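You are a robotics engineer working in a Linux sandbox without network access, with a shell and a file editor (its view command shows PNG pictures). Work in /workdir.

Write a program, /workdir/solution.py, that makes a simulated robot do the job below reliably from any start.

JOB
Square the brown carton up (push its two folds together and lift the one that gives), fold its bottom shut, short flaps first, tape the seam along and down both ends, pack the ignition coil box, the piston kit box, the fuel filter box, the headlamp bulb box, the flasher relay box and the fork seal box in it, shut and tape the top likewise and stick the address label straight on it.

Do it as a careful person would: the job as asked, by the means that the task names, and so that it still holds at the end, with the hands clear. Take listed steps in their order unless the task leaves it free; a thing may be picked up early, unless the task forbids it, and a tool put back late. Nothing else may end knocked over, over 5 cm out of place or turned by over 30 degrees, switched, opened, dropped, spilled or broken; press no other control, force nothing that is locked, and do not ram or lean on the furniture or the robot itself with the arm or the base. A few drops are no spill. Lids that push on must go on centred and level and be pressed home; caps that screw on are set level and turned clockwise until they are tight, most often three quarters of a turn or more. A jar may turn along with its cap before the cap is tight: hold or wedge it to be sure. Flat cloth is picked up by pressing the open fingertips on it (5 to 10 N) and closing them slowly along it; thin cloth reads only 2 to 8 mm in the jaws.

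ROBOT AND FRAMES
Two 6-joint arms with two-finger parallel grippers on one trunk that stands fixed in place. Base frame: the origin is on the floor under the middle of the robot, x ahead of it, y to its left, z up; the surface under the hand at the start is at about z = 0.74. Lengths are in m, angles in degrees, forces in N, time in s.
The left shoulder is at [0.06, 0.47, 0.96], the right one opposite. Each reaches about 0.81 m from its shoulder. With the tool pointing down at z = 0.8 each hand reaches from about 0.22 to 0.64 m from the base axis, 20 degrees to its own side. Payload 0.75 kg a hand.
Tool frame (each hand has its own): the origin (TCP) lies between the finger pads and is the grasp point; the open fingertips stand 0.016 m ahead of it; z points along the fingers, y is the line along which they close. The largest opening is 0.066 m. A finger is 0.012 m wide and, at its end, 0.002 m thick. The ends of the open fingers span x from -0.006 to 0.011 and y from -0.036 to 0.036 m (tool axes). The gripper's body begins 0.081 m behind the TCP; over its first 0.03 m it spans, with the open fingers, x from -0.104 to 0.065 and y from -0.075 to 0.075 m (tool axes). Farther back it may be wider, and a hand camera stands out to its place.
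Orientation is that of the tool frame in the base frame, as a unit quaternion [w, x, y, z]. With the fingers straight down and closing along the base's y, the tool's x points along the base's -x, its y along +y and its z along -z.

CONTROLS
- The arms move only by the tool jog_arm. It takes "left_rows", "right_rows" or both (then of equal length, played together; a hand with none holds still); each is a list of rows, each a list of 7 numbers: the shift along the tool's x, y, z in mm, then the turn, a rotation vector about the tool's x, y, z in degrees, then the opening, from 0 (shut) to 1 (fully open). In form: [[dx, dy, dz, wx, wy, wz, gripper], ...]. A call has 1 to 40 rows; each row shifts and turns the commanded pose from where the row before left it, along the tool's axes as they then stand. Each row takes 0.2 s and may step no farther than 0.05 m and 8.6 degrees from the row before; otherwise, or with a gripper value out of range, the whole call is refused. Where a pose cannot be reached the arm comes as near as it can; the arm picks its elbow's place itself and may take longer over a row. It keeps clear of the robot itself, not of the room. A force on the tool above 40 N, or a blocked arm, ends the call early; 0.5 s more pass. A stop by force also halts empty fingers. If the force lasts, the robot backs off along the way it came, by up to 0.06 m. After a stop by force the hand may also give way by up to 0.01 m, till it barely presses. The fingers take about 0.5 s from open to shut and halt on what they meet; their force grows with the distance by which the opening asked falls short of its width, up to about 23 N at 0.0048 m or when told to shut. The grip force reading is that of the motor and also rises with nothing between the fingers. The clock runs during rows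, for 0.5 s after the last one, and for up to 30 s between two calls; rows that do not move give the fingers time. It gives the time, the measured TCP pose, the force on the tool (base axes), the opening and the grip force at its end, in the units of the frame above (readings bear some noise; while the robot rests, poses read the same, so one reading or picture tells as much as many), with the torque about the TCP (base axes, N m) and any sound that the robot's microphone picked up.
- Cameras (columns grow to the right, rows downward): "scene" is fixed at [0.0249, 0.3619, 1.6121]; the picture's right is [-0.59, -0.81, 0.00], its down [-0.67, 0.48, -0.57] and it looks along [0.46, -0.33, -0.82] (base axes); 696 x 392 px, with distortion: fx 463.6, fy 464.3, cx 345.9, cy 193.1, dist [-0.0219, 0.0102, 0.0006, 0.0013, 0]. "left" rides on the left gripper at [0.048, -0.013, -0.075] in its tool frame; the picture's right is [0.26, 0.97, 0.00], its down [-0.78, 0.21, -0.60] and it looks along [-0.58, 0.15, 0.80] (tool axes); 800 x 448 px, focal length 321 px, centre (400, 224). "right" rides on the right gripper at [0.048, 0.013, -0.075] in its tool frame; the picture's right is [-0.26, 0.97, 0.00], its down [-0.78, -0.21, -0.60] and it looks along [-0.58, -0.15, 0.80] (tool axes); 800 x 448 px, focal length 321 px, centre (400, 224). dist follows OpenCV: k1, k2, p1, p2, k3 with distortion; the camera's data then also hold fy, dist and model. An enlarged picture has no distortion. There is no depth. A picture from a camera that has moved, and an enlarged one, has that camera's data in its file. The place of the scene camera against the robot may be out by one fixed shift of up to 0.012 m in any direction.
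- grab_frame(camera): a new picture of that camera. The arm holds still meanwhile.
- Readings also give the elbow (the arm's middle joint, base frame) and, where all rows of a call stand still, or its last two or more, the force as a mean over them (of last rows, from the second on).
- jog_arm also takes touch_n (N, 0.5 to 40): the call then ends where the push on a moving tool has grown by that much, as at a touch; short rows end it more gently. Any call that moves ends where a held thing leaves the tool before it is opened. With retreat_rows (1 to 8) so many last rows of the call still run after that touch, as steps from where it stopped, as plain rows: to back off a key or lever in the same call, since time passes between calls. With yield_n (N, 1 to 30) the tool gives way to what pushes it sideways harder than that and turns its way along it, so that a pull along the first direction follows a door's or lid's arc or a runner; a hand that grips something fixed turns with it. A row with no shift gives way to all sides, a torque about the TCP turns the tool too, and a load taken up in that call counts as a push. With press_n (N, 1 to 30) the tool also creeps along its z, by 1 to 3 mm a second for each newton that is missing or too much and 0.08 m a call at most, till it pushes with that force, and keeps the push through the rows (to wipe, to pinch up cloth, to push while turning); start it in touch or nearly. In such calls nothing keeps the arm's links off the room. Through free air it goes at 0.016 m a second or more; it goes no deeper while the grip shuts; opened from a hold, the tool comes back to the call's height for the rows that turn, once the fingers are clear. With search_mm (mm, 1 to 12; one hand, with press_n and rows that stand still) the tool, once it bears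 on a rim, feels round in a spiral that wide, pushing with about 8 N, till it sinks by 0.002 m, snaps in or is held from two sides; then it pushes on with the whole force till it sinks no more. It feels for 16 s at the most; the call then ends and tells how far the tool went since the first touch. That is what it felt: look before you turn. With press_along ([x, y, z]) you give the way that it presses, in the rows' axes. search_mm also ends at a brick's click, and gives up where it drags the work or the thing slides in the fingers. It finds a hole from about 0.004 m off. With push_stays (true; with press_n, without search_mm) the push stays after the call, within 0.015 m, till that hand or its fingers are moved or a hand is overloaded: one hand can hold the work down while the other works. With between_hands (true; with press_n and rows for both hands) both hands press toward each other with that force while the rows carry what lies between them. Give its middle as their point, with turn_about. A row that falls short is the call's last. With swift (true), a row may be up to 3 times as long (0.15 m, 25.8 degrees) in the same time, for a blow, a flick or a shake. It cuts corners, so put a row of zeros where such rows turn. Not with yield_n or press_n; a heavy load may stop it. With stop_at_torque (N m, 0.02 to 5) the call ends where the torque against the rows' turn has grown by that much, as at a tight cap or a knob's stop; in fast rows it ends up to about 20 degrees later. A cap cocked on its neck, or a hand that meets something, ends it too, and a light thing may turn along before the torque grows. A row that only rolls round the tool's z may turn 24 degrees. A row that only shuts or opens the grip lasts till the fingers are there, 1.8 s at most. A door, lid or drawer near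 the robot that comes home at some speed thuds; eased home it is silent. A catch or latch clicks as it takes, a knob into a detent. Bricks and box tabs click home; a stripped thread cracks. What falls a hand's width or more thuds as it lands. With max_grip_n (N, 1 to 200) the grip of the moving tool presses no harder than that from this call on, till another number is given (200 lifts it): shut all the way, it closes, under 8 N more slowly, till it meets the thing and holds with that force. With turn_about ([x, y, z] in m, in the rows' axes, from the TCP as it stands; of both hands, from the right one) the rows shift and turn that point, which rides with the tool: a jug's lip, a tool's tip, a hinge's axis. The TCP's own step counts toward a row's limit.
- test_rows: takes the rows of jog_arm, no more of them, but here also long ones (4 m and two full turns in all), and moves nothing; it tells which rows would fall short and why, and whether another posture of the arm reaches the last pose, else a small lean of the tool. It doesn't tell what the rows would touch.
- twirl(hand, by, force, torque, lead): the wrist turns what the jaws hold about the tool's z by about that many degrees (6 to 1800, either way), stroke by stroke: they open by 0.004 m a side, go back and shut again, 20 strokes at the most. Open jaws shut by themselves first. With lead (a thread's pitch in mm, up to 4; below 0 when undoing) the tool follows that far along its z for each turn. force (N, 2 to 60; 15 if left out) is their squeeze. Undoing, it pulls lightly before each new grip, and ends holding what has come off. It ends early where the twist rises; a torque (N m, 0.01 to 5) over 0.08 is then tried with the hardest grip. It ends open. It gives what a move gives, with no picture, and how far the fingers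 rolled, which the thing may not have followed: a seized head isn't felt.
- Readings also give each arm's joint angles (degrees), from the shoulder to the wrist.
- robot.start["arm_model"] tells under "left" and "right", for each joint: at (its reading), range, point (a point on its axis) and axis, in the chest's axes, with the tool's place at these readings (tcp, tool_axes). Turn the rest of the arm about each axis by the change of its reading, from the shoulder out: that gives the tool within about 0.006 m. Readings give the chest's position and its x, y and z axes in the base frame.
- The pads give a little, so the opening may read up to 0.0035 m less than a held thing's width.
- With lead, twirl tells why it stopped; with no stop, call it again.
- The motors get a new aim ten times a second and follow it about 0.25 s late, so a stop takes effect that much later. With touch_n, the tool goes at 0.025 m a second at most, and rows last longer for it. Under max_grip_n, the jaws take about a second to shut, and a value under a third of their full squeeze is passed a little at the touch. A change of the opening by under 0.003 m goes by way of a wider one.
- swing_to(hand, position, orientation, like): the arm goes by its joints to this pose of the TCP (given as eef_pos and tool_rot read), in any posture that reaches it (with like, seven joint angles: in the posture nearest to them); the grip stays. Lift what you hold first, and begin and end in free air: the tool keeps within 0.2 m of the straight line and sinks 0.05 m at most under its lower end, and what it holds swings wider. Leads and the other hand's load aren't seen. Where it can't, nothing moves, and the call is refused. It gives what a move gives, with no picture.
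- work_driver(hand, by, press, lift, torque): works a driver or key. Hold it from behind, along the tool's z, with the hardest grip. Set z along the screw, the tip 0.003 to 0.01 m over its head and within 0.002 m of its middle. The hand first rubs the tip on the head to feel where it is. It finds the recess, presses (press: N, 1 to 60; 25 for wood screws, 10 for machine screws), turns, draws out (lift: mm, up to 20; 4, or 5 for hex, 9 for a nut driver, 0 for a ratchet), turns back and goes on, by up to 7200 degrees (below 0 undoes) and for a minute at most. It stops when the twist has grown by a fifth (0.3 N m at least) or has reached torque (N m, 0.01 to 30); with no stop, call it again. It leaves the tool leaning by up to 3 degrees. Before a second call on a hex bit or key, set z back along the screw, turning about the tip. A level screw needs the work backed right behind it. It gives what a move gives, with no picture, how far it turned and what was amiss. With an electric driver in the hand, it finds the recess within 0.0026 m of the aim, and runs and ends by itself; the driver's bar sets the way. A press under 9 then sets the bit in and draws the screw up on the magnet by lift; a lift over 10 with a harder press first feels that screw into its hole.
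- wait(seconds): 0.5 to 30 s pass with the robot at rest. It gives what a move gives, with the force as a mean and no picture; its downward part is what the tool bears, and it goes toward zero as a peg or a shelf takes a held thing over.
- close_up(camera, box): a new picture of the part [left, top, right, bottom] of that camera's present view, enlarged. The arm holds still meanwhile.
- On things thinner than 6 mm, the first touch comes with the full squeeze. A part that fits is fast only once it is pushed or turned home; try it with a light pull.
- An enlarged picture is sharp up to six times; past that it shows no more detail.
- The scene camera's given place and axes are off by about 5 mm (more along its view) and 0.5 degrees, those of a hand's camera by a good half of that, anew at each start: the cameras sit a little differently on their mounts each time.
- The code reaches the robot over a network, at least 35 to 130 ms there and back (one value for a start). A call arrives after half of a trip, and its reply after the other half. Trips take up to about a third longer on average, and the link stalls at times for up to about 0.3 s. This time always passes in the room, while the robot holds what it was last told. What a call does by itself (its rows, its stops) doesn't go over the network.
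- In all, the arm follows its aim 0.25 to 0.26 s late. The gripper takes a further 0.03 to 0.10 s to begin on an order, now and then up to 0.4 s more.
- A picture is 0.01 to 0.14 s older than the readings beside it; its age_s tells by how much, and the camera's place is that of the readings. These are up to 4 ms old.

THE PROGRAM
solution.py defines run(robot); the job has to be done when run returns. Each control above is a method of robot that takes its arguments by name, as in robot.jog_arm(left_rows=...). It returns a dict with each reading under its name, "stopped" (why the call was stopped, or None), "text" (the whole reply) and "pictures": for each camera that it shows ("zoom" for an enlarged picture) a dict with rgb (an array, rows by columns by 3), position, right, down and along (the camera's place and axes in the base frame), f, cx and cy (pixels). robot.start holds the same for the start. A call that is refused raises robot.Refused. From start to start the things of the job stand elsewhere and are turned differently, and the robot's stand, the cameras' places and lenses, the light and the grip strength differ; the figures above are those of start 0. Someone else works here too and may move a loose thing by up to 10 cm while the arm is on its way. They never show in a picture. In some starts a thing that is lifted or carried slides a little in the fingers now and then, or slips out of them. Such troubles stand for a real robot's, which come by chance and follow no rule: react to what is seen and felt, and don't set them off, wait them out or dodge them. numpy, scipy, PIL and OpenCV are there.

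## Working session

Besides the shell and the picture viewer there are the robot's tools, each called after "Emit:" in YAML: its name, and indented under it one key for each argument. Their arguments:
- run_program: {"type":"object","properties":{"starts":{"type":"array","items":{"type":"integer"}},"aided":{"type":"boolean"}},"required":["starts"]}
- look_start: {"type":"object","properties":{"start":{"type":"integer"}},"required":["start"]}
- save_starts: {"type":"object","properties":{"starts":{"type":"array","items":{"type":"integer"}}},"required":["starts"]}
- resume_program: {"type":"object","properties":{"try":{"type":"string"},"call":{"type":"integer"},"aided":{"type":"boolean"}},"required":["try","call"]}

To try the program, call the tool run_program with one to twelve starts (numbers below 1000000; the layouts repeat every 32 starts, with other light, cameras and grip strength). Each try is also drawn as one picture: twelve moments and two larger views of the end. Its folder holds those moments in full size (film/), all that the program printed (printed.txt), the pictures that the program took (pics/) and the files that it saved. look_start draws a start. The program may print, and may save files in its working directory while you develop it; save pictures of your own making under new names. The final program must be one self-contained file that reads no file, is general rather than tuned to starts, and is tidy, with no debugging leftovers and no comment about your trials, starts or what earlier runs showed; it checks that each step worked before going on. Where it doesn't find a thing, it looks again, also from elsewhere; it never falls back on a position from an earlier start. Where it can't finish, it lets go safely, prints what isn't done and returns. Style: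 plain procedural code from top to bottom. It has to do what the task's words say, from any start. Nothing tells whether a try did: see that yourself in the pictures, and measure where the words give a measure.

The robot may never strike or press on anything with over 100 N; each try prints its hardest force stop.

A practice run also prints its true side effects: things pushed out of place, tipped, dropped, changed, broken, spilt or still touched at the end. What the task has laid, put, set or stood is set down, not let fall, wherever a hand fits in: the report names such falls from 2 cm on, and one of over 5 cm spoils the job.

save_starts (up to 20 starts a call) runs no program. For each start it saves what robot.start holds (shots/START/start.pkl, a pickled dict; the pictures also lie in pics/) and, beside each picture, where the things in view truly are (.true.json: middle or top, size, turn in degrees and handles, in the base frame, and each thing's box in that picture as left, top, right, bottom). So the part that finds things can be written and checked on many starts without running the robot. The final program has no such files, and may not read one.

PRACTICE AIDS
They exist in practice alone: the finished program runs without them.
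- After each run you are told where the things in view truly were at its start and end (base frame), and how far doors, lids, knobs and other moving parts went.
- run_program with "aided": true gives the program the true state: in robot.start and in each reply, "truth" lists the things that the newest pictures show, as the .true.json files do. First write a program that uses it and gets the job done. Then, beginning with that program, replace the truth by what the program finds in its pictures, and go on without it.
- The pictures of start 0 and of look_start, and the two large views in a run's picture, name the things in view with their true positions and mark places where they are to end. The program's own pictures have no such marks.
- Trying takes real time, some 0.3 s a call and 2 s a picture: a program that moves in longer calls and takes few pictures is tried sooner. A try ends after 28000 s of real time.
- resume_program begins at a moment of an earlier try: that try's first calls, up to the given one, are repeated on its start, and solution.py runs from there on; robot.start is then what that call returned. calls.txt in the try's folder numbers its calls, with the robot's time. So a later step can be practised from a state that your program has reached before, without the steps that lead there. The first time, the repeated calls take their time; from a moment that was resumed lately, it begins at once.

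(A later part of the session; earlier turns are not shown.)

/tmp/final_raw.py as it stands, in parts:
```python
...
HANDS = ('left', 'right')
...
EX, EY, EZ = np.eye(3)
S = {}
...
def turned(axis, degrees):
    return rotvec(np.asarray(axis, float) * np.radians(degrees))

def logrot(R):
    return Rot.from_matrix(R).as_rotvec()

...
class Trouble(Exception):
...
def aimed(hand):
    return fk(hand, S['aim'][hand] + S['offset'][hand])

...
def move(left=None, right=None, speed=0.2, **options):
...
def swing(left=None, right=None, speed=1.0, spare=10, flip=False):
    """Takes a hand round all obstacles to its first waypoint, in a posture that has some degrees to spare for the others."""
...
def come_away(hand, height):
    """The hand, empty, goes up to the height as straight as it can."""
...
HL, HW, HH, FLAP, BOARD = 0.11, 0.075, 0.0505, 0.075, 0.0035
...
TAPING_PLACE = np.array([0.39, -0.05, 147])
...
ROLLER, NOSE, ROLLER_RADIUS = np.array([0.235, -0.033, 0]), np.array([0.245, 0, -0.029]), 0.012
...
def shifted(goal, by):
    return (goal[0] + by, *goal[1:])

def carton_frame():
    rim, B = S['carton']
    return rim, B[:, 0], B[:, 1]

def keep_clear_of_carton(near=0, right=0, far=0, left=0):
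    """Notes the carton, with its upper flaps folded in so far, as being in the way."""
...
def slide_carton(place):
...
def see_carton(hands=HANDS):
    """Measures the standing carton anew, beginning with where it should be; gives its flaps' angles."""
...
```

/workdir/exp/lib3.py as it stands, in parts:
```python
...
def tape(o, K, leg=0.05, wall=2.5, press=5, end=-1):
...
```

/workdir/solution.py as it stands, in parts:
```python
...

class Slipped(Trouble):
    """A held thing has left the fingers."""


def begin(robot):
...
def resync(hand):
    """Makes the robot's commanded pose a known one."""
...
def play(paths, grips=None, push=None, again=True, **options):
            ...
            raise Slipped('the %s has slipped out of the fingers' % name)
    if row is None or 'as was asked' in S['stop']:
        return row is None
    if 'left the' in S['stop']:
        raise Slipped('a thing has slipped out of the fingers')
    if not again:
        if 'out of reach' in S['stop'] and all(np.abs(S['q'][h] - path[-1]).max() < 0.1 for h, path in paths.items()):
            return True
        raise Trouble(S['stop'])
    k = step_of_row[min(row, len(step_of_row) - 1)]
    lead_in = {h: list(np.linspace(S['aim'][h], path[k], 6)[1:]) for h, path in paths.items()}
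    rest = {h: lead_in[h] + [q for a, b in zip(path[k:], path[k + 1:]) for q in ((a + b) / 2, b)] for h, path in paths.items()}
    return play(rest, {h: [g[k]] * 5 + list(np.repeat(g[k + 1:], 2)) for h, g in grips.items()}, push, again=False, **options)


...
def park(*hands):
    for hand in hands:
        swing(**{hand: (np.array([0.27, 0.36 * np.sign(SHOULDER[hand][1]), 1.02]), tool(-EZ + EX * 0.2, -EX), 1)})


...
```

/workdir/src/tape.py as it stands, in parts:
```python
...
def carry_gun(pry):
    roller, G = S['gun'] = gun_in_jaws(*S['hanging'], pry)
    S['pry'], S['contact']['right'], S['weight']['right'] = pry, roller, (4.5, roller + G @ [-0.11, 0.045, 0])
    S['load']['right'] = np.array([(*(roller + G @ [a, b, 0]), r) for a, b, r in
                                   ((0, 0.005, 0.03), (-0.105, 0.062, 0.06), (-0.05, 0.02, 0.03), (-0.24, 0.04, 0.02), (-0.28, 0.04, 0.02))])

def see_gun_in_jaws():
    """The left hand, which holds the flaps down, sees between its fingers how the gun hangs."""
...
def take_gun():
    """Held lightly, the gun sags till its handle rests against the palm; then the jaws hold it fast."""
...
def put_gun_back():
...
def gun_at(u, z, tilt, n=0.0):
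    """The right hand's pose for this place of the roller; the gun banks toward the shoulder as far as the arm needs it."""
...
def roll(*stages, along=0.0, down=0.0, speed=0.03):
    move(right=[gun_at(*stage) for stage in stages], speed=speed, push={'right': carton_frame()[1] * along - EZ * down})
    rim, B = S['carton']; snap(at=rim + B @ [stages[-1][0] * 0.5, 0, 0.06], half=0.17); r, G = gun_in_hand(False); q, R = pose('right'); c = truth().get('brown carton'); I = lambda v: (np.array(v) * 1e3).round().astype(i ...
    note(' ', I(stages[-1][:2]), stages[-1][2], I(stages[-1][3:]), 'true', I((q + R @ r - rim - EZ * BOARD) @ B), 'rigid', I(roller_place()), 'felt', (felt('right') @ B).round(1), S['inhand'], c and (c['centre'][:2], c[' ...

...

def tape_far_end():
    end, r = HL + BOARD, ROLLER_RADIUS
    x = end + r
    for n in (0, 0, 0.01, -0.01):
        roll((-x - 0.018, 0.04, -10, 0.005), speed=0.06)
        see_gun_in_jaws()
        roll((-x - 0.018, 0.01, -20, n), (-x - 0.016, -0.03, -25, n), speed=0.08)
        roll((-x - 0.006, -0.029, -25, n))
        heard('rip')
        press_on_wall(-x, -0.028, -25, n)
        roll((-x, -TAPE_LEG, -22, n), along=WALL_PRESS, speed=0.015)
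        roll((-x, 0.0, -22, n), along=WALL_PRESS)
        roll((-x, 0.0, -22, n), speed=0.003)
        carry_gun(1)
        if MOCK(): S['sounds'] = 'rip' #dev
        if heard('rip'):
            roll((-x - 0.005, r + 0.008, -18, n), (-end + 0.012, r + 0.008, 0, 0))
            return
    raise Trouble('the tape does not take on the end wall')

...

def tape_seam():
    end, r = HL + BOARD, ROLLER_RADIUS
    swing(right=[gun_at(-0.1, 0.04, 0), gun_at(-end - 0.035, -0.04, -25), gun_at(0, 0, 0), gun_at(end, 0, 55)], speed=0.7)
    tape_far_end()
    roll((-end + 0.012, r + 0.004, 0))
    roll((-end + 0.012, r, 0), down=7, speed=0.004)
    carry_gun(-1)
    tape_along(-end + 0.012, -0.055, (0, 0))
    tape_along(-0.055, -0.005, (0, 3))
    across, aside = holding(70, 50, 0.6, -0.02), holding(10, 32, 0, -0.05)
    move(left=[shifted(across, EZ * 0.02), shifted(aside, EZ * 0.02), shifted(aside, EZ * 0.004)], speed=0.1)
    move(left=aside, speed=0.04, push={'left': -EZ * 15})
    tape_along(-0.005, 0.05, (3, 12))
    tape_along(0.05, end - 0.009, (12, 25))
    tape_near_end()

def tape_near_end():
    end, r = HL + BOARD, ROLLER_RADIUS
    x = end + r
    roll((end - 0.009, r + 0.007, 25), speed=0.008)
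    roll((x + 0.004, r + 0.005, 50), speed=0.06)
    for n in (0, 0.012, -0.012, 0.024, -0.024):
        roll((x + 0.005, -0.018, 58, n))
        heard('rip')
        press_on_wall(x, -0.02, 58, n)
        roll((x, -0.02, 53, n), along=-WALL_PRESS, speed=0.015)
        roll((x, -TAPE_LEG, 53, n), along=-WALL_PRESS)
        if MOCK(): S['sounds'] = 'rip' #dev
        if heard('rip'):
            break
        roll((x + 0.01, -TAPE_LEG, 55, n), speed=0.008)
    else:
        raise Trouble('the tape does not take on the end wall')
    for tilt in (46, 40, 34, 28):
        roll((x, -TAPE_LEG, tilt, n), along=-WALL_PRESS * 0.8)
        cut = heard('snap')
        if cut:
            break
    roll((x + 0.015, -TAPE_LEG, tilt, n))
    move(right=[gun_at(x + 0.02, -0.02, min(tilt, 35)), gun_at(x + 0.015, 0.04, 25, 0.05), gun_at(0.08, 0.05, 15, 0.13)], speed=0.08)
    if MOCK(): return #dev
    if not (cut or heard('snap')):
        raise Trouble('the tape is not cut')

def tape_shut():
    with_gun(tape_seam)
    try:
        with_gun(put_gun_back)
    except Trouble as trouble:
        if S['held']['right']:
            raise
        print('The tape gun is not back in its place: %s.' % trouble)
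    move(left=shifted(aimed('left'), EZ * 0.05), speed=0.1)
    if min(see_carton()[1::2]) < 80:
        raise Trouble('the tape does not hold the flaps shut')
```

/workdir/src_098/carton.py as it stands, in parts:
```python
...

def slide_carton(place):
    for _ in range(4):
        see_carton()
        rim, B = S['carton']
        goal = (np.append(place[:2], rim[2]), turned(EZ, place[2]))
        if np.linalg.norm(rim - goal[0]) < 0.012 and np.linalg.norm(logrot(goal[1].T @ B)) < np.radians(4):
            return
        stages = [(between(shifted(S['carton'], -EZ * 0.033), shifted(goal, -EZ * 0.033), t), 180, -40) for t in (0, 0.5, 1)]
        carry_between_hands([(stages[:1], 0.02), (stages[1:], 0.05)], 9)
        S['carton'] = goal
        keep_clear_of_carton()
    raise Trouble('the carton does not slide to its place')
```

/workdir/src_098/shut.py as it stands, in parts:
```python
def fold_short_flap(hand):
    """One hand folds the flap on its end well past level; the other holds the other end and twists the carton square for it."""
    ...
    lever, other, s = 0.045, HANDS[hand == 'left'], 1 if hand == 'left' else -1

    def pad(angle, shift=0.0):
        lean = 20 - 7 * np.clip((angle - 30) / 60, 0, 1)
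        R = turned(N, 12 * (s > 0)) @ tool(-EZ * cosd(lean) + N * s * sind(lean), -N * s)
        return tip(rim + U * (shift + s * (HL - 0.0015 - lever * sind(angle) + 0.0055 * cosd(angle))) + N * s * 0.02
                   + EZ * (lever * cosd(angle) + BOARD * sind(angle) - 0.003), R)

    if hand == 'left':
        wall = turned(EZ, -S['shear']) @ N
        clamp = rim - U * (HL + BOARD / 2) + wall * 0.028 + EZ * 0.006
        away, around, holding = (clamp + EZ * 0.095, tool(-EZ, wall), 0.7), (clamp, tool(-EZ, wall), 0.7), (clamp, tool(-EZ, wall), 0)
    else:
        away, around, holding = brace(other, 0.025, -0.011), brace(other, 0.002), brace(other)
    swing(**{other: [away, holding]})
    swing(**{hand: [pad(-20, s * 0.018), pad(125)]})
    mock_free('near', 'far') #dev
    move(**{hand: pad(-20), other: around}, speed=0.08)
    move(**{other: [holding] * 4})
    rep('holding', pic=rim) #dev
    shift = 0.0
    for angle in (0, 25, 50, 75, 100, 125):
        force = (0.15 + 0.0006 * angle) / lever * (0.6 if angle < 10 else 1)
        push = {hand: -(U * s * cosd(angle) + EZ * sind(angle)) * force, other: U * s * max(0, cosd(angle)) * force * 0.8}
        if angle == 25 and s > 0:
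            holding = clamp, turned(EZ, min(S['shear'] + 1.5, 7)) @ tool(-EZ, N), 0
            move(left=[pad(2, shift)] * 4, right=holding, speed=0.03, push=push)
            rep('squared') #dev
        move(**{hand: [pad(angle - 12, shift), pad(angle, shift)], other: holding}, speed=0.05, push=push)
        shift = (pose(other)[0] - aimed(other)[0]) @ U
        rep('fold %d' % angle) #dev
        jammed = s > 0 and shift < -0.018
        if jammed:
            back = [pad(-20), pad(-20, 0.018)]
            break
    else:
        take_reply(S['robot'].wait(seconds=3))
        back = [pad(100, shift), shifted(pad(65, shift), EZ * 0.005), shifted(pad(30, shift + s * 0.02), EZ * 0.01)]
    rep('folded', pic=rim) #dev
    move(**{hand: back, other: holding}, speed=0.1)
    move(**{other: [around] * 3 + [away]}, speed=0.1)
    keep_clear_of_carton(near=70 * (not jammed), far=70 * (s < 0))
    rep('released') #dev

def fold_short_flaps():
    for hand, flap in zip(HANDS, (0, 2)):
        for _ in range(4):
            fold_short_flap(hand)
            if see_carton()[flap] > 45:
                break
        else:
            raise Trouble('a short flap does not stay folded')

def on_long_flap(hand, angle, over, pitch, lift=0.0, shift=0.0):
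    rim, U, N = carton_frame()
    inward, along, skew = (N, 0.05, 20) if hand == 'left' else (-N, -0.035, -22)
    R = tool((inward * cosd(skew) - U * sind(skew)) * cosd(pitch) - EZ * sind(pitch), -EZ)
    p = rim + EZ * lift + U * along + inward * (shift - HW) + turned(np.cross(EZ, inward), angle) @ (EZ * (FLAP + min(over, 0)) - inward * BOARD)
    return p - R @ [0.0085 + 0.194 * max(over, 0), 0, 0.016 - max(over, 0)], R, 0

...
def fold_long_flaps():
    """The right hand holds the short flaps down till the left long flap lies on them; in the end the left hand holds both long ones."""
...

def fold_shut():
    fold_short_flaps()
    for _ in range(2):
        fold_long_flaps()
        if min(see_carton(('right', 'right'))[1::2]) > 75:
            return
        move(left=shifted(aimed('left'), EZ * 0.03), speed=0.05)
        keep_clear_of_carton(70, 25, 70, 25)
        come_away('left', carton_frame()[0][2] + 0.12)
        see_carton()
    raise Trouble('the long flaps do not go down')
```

```bash
cd /workdir && python3 - <<'E'
def sub(p,a,b):
    s=open(p).read(); assert s.count(a)==1,(p,a,s.count(a)); open(p,'w').write(s.replace(a,b))
import glob
p='src/shut.py'
sub(p,"    if hand == 'left':\n        wall =","    clamped = hand == 'left' and S['flaps'][2] < 45\n    if clamped:\n        wall =")
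sub(p,"if angle == 25 and s > 0:","if angle == 25 and clamped:")
sub(p,"jammed = s > 0 and shift","jammed = clamped and shift")
sub(p,"far=70 * (s < 0))","far=70 * (not clamped))")
s=open(p).read()
print(s[s.index("def fold_short_flaps"):s.index("def on_long_flap")]); print(s[s.index("def fold_shut"):])
a=s[s.index("def fold_short_flaps"):s.index("def on_long_flap")]
sub(p,a,'''def is_astray():
    rim, B = S['carton']
    return np.linalg.norm(rim[:2] - TAPING_PLACE[:2]) > 0.055 or np.linalg.norm(logrot(turned(EZ, -TAPING_PLACE[2]) @ B)) > np.radians(8)

def fold_short_flaps():
    """A flap that has turned the carton instead of folding is done again, with the carton back in its place."""
    for hand, flap in zip(HANDS, (0, 2)):
        for least in (60, 60, 55, 45, 45):
            fold_short_flap(hand)
            angle = see_carton()[flap]
            if is_astray():
                slide_carton(TAPING_PLACE)
            elif angle > least:
                break
        else:
            raise Trouble('a short flap does not stay folded')

''')
s=open(p).read()
a=s[s.index("def fold_shut"):]
sub(p,a,'''def fold_shut():
    long_flaps = 0
    for _ in range(3):
        if long_flaps < 20:
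            fold_short_flaps()
        try:
            fold_long_flaps()
            if min(see_carton(('right', 'right'))[1::2]) > 75:
                return
            move(left=shifted(aimed('left'), EZ * 0.03), speed=0.05)
        except Trouble:
            come_away('right', carton_frame()[0][2] + 0.12)
        keep_clear_of_carton(70, 25, 70, 25)
        come_away('left', carton_frame()[0][2] + 0.12)
        long_flaps = max(see_carton()[1::2])
        if is_astray():
            slide_carton(TAPING_PLACE)
    raise Trouble('the long flaps do not go down')
''')
for f in glob.glob('src/*.py'):
    if 'def slide_carton' in open(f).read():
        sub(f,"        S['carton'] = goal\n        keep_clear_of_carton()\n    raise Trouble('the carton does not slide","        S['carton'] = goal\n        keep_clear_of_carton(*S['flaps'])\n    raise Trouble('the carton does not slide")
p='src/tape.py'
sub(p,"""            roll((-x - 0.005, r + 0.008, -18, n), (-end + 0.012, r + 0.008, 0, 0))
            return
""","""            return roll_over_far_edge(n)
""")
sub(p,"def tape_far_end():",'''def roll_over_far_edge(n):
    """If the arm is held up on the near way round the edge, it takes a wider one."""
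    end, r = HL + BOARD, ROLLER_RADIUS
    try:
        roll((-end - r - 0.005, r + 0.008, -18, n), (-end + 0.012, r + 0.008, 0, 0))
    except Slipped:
        raise
    except Trouble:
        roll((-end - r - 0.012, 0, -18, n), (-end - r - 0.01, r + 0.02, -8, n), (-end + 0.012, r + 0.02, 0, 0))
        see_gun_in_jaws()

def tape_far_end():''')
sub(p,"""    swing(right=[gun_at(-0.1, 0.04, 0), gun_at(-end - 0.035, -0.04, -25), gun_at(0, 0, 0), gun_at(end, 0, 55)], speed=0.7)
""","""    swing(right=[gun_at(-0.1, 0.04, 0), gun_at(-end - 0.035, -0.04, -25), gun_at(0, 0, 0), gun_at(end, 0, 55)], speed=0.7)
""")
s=open(p).read(); print(s[s.index("def tape_seam"):s.index("def tape_near_end")][:600]); print(s[s.index("def tape_shut"):])
E
grep -n "S\['flaps'\]" src/*.py | cut -c1-140
```

```text
def fold_short_flaps():
    for hand, flap in zip(HANDS, (0, 2)):
        for _ in range(4):
            fold_short_flap(hand)
            if see_carton()[flap] > 45:
                break
        else:
            raise Trouble('a short flap does not stay folded')


def fold_shut():
    fold_short_flaps()
    for _ in range(2):
        fold_long_flaps()
        if min(see_carton(('right', 'right'))[1::2]) > 75:
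            return
        move(left=shifted(aimed('left'), EZ * 0.03), speed=0.05)
        keep_clear_of_carton(70, 25, 70, 25)
        come_away('left', carton_frame()[0][2] + 0.12)
        see_carton()
    raise Trouble('the long flaps do not go down')

def tape_seam():
    end, r = HL + BOARD, ROLLER_RADIUS
    swing(right=[gun_at(-0.1, 0.04, 0), gun_at(-end - 0.035, -0.04, -25), gun_at(0, 0, 0), gun_at(end, 0, 55)], speed=0.7)
    tape_far_end()
    roll((-end + 0.012, r + 0.004, 0))
    roll((-end + 0.012, r, 0), down=7, speed=0.004)
    carry_gun(-1)
    tape_along(-end + 0.012, -0.055, (0, 0))
    tape_along(-0.055, -0.005, (0, 3))
    across, aside = holding(70, 50, 0.6, -0.02), holding(10, 32, 0, -0.05)
    move(left=[shifted(across, EZ * 0.02), shifted(aside, EZ * 0.02), shifted(aside, EZ * 0.004)], speed=0.1)
    move(left=aside, spe
def tape_shut():
    with_gun(tape_seam)
    try:
        with_gun(put_gun_back)
    except Trouble as trouble:
        if S['held']['right']:
            raise
        print('The tape gun is not back in its place: %s.' % trouble)
    move(left=shifted(aimed('left'), EZ * 0.05), speed=0.1)
    if min(see_carton()[1::2]) < 80:
        raise Trouble('the tape does not hold the flaps shut')

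src/carton.py:25:    S['flaps'] = near, right, far, left
src/carton.py:67:        keep_clear_of_carton(*S['flaps'])
src/find.py:149:    x = np.array([*rim[:2], np.degrees(logrot(B)[2]), S['shear'], *S['flaps']])
src/find.py:152:        if MOCK(): return S['flaps'] #dev
src/find.py:157:            keep_clear_of_carton(*S['flaps'])
src/shut.py:13:    clamped = hand == 'left' and S['flaps'][2] < 45
```

```bash
cd /workdir && python3 - <<'E'
def sub(p,a,b):
    s=open(p).read(); assert s.count(a)==1,(p,a,s.count(a)); open(p,'w').write(s.replace(a,b))
p='src/tape.py'
sub(p,"roll((-end - r - 0.012, 0, -18, n), (-end - r - 0.01, r + 0.02, -8, n), (-end + 0.012, r + 0.02, 0, 0))","roll((-end - r - 0.014, r + 0.008, -16, n), (-end - r - 0.01, r + 0.02, -6, n), (-end + 0.012, r + 0.02, 0, 0))")
sub(p,"""    except Slipped:
        raise
    except Trouble:
        roll((-end - r - 0.014""","""    except Stalled:
        roll((-end - r - 0.014""")
sub(p,"""def tape_seam():
    end, r = HL + BOARD, ROLLER_RADIUS
    swing(right=[gun_at(-0.1, 0.04, 0), gun_at(-end - 0.035, -0.04, -25), gun_at(0, 0, 0), gun_at(end, 0, 55)], speed=0.7)
    tape_far_end()
""",'''def start_tape():
    """If the arm stalls at the far end, it begins again with a new hold on the gun."""
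    end = HL + BOARD
    for _ in range(3):
        try:
            swing(right=[gun_at(-0.1, 0.04, 0), gun_at(-end - 0.035, -0.04, -25), gun_at(0, 0, 0), gun_at(end, 0, 55)], speed=0.7)
            return tape_far_end()
        except Stalled:
            put_gun_back()
            take_gun()
    raise Trouble('the tape gun does not get round the far end')

def tape_seam():
    end, r = HL + BOARD, ROLLER_RADIUS
    start_tape()
''')
import glob
for f in glob.glob('src/*.py'):
    s=open(f).read()
    if 'class Slipped' in s:
        i=s.index('class Slipped'); print(f, repr(s[i-120:i+160]))
        sub(f,"raise Trouble(S['stop'])","raise Stalled(S['stop'])")
        j=s.index('\n\n',i)
        blk=s[i:j]
        sub(f,blk,blk+'\n\nclass Stalled(Trouble):\n    '+('"""A move has been stopped twice."""' if '"""' in blk else 'pass'))
E
bash tools/final.sh; cat > /tmp/k3.py <<'E'
import sys,runpy,numpy as np
sys.argv=['x']
M=runpy.run_path('/workdir/tools/mock.py',run_name='m')
src=open('/workdir/solution.py').read(); G={}; exec(compile(src,'solution.py','exec'),G); globals().update(G)
m=M['Mock'](0); begin(m); S['table']=0.74
for h in HANDS: resync(h)
S['where']={}
S['carton']=(np.array([0.384,-0.082,0.916]),turned(EZ,164)); S['shear']=2; keep_clear_of_carton()
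seen=[0]
def fake(hands=HANDS):
    seen[0]+=1; return np.array(S['flaps'],float)
G['see_carton']=fake
for h in HANDS: park(h)
print('astray',is_astray())
orig=G['fold_long_flaps']; n=[0]
def bad():
    n[0]+=1; orig()
    if n[0]==1: raise Stalled('x')
G['fold_long_flaps']=bad
ok=G['keep_clear_of_carton']
G['keep_clear_of_carton']=lambda a=0,b=0,c=0,d=0,**k: ok(**k) if k else ok(a,0 if b==25 else b,c,0 if d==25 else d)
fold_shut(); print('shut',seen,n,is_astray(),m.t)
lying=(np.array([0.3,-0.395,0.74]),turned(EZ,9))
G['see_gun']=lambda: lying; G['has_moved']=lambda *a: False; G['see_gun_in_jaws']=lambda: None; G['heard']=lambda s: True
S['where']['tape gun']=np.array([0.3,-0.395,9])
oroll=G['roll']; k=[0]
def roll2(*st,**kw):
    if len(st)>=2 and st[-1][0]==-(HL+BOARD)+0.012:
        k[0]+=1
        if k[0] in (1,2,3): oroll(st[0]); raise Stalled('y')
    oroll(*st,**kw)
G['roll']=roll2
take_gun(); S['hanging'][0]=38; carry_gun(0)
tape_shut(); print('taped',k,m.t)
E
timeout 100 python3 /tmp/k3.py 2>&1 | awk '/^WARN/{k=$0; sub(/^WARN call [0-9]+ /,"",k); gsub(/[-0-9]/,"",k); if(seen[k]++>=1) next} {print}' | cut -c1-200 | tail -40; python3 /tmp/k2.py
```

```text
src/move.py " CARD_TOP = 0.81, -0.55, 0.64, 1.05\nTRUNK, BASE_FRONT, BASE_TOP = 0.04, 0.21, 0.83\n\nclass Trouble(Exception):\n    pass\n\nclass Slipped(Trouble):\n    pass\n\ndef begin(robot):\n    S['robot'], S['sounds'], S['solids'], S['size'] = robot, '', [], dict(THINGS)\n    S['offset'], S['table'"
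unused: [] twice: set()
1912 lines; too long: 0
WARN call 17 {'right q5': -7} | carry_between_hands swing(**{hand: [on_long_wall(hand, *stages[0], 0.025, 0.05)] + [on_lon
WARN call 22 {'right q5': -7} | fold_short_flap swing(**{other: [away, holding]})
WARN call 35 {'left q5': -7} | fold_short_flap swing(**{other: [away, holding]})
WARN call 47 {'left q5': -7} | fold_long_flaps swing(right=shifted(wedge, EZ * 0.05), left=[flap('left', 0, 0.03, 0, 
WARN call 63 {'right q5': -7} | fold_long_flaps swing(right=[flap('right', 0, 0.03, 0, 0.02), flap('right', 84, 0.018,
WARN call 92 {'right q5': -6} | fold_short_flap swing(**{hand: [pad(-20, s * 0.018), pad(125)]})
WARN call 131 {'right q5': -7} | take_gun swing(right=[(*at(0, 0.1), 1), at(0), at(DROOP, 0.06)])
astray True
shut [9] [2] False 246.0
taped [4] 414.59999999999997
10 [(-82, -172, 3), (-84, -170, 5), (-84, -171, 4), (-84, -171, 4)]
0 [(-90, -165, 10), (-90, -166, 9), (-90, -168, 7), (-90, -169, 6)]
-5 [(-95, -160, 15), (-95, -162, 13), (-95, -165, 10), (-95, -166, 9)]
-10 [(-100, -156, 19), (-100, -158, 17), (-100, -162, 13), (-100, -163, 12)]
-15 [(-105, -152, 23), (-105, -154, 21), (-105, -158, 17), (-105, -160, 15)]
```

```bash
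cd /workdir && diff final_098.py solution.py | grep '^>' | cut -c1-150 | head -90; cp solution.py final_099.py; cp -r src src_099; stat -c '%y %n' runs/098_start*/printed.txt | cut -c12-19,36-
```

```text
> class Stalled(Trouble):
>     pass
> 
> 
>         raise Stalled(S['stop'])
>         keep_clear_of_carton(*S['flaps'])
>     clamped = hand == 'left' and S['flaps'][2] < 45
>     if clamped:
>         if angle == 25 and clamped:
>         jammed = clamped and shift < -0.018
>     keep_clear_of_carton(near=70 * (not jammed), far=70 * (not clamped))
> 
> 
> def is_astray():
>     rim, B = S['carton']
>     return np.linalg.norm(rim[:2] - TAPING_PLACE[:2]) > 0.055 or np.linalg.norm(logrot(turned(EZ, -TAPING_PLACE[2]) @ B)) > np.radians(8)
>     """A flap that has turned the carton instead of folding is done again, with the carton back in its place."""
>         for least in (60, 60, 55, 45, 45):
>             angle = see_carton()[flap]
>             if is_astray():
>                 slide_carton(TAPING_PLACE)
>             elif angle > least:
>     long_flaps = 0
>     for _ in range(3):
>         if long_flaps < 20:
>             fold_short_flaps()
>         try:
>             fold_long_flaps()
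>             if min(see_carton(('right', 'right'))[1::2]) > 75:
>                 return
>             move(left=shifted(aimed('left'), EZ * 0.03), speed=0.05)
>         except Trouble:
>             come_away('right', carton_frame()[0][2] + 0.12)
>         long_flaps = max(see_carton()[1::2])
>         if is_astray():
>             slide_carton(TAPING_PLACE)
>     """The right hand, pointing down, as it raises the handle of the gun whose nose stays on the table; the wrist keeps off its end."""
>     p = foot + G @ ([-0.007, 0, GUN_MIDDLE] + NOSE + turned(EY, droop) @ (in_jaws - NOSE)) + EZ * lift
>     goals = [(p, tool(-EZ, turned(EZ, turn) @ G[:, 0])) for turn in range(0, -15, -2)]
>     return next((goal for goal in goals if any(margin(q) > 3 for q in postures('right', goal))), goals[0])
> def roll_over_far_edge(n):
>     """If the arm is held up on the near way round the edge, it takes a wider one."""
>     end, r = HL + BOARD, ROLLER_RADIUS
>     try:
>         roll((-end - r - 0.005, r + 0.008, -18, n), (-end + 0.012, r + 0.008, 0, 0))
>     except Stalled:
>         roll((-end - r - 0.014, r + 0.008, -16, n), (-end - r - 0.01, r + 0.02, -6, n), (-end + 0.012, r + 0.02, 0, 0))
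>         see_gun_in_jaws()
> 
> 
>             return roll_over_far_edge(n)
> def start_tape():
>     """If the arm stalls at the far end, it begins again with a new hold on the gun."""
>     end = HL + BOARD
>     for _ in range(3):
>         try:
>             swing(right=[gun_at(-0.1, 0.04, 0), gun_at(-end - 0.035, -0.04, -25), gun_at(0, 0, 0), gun_at(end, 0, 55)], speed=0.7)
>             return tape_far_end()
>         except Stalled:
>             put_gun_back()
>             take_gun()
>     raise Trouble('the tape gun does not get round the far end')
> 
> 
>     start_tape()
15:45:10 runs/098_start56/printed.txt
15:40:59 runs/098_start57/printed.txt
15:45:09 runs/098_start59/printed.txt
15:44:48 runs/098_start60/printed.txt
15:21:38 runs/098_start61/printed.txt
15:46:25 runs/098_start62/printed.txt
15:49:25 runs/098_start76/printed.txt
15:43:59 runs/098_start79/printed.txt
15:48:18 runs/098_start80/printed.txt
15:26:18 runs/098_start95/printed.txt
```

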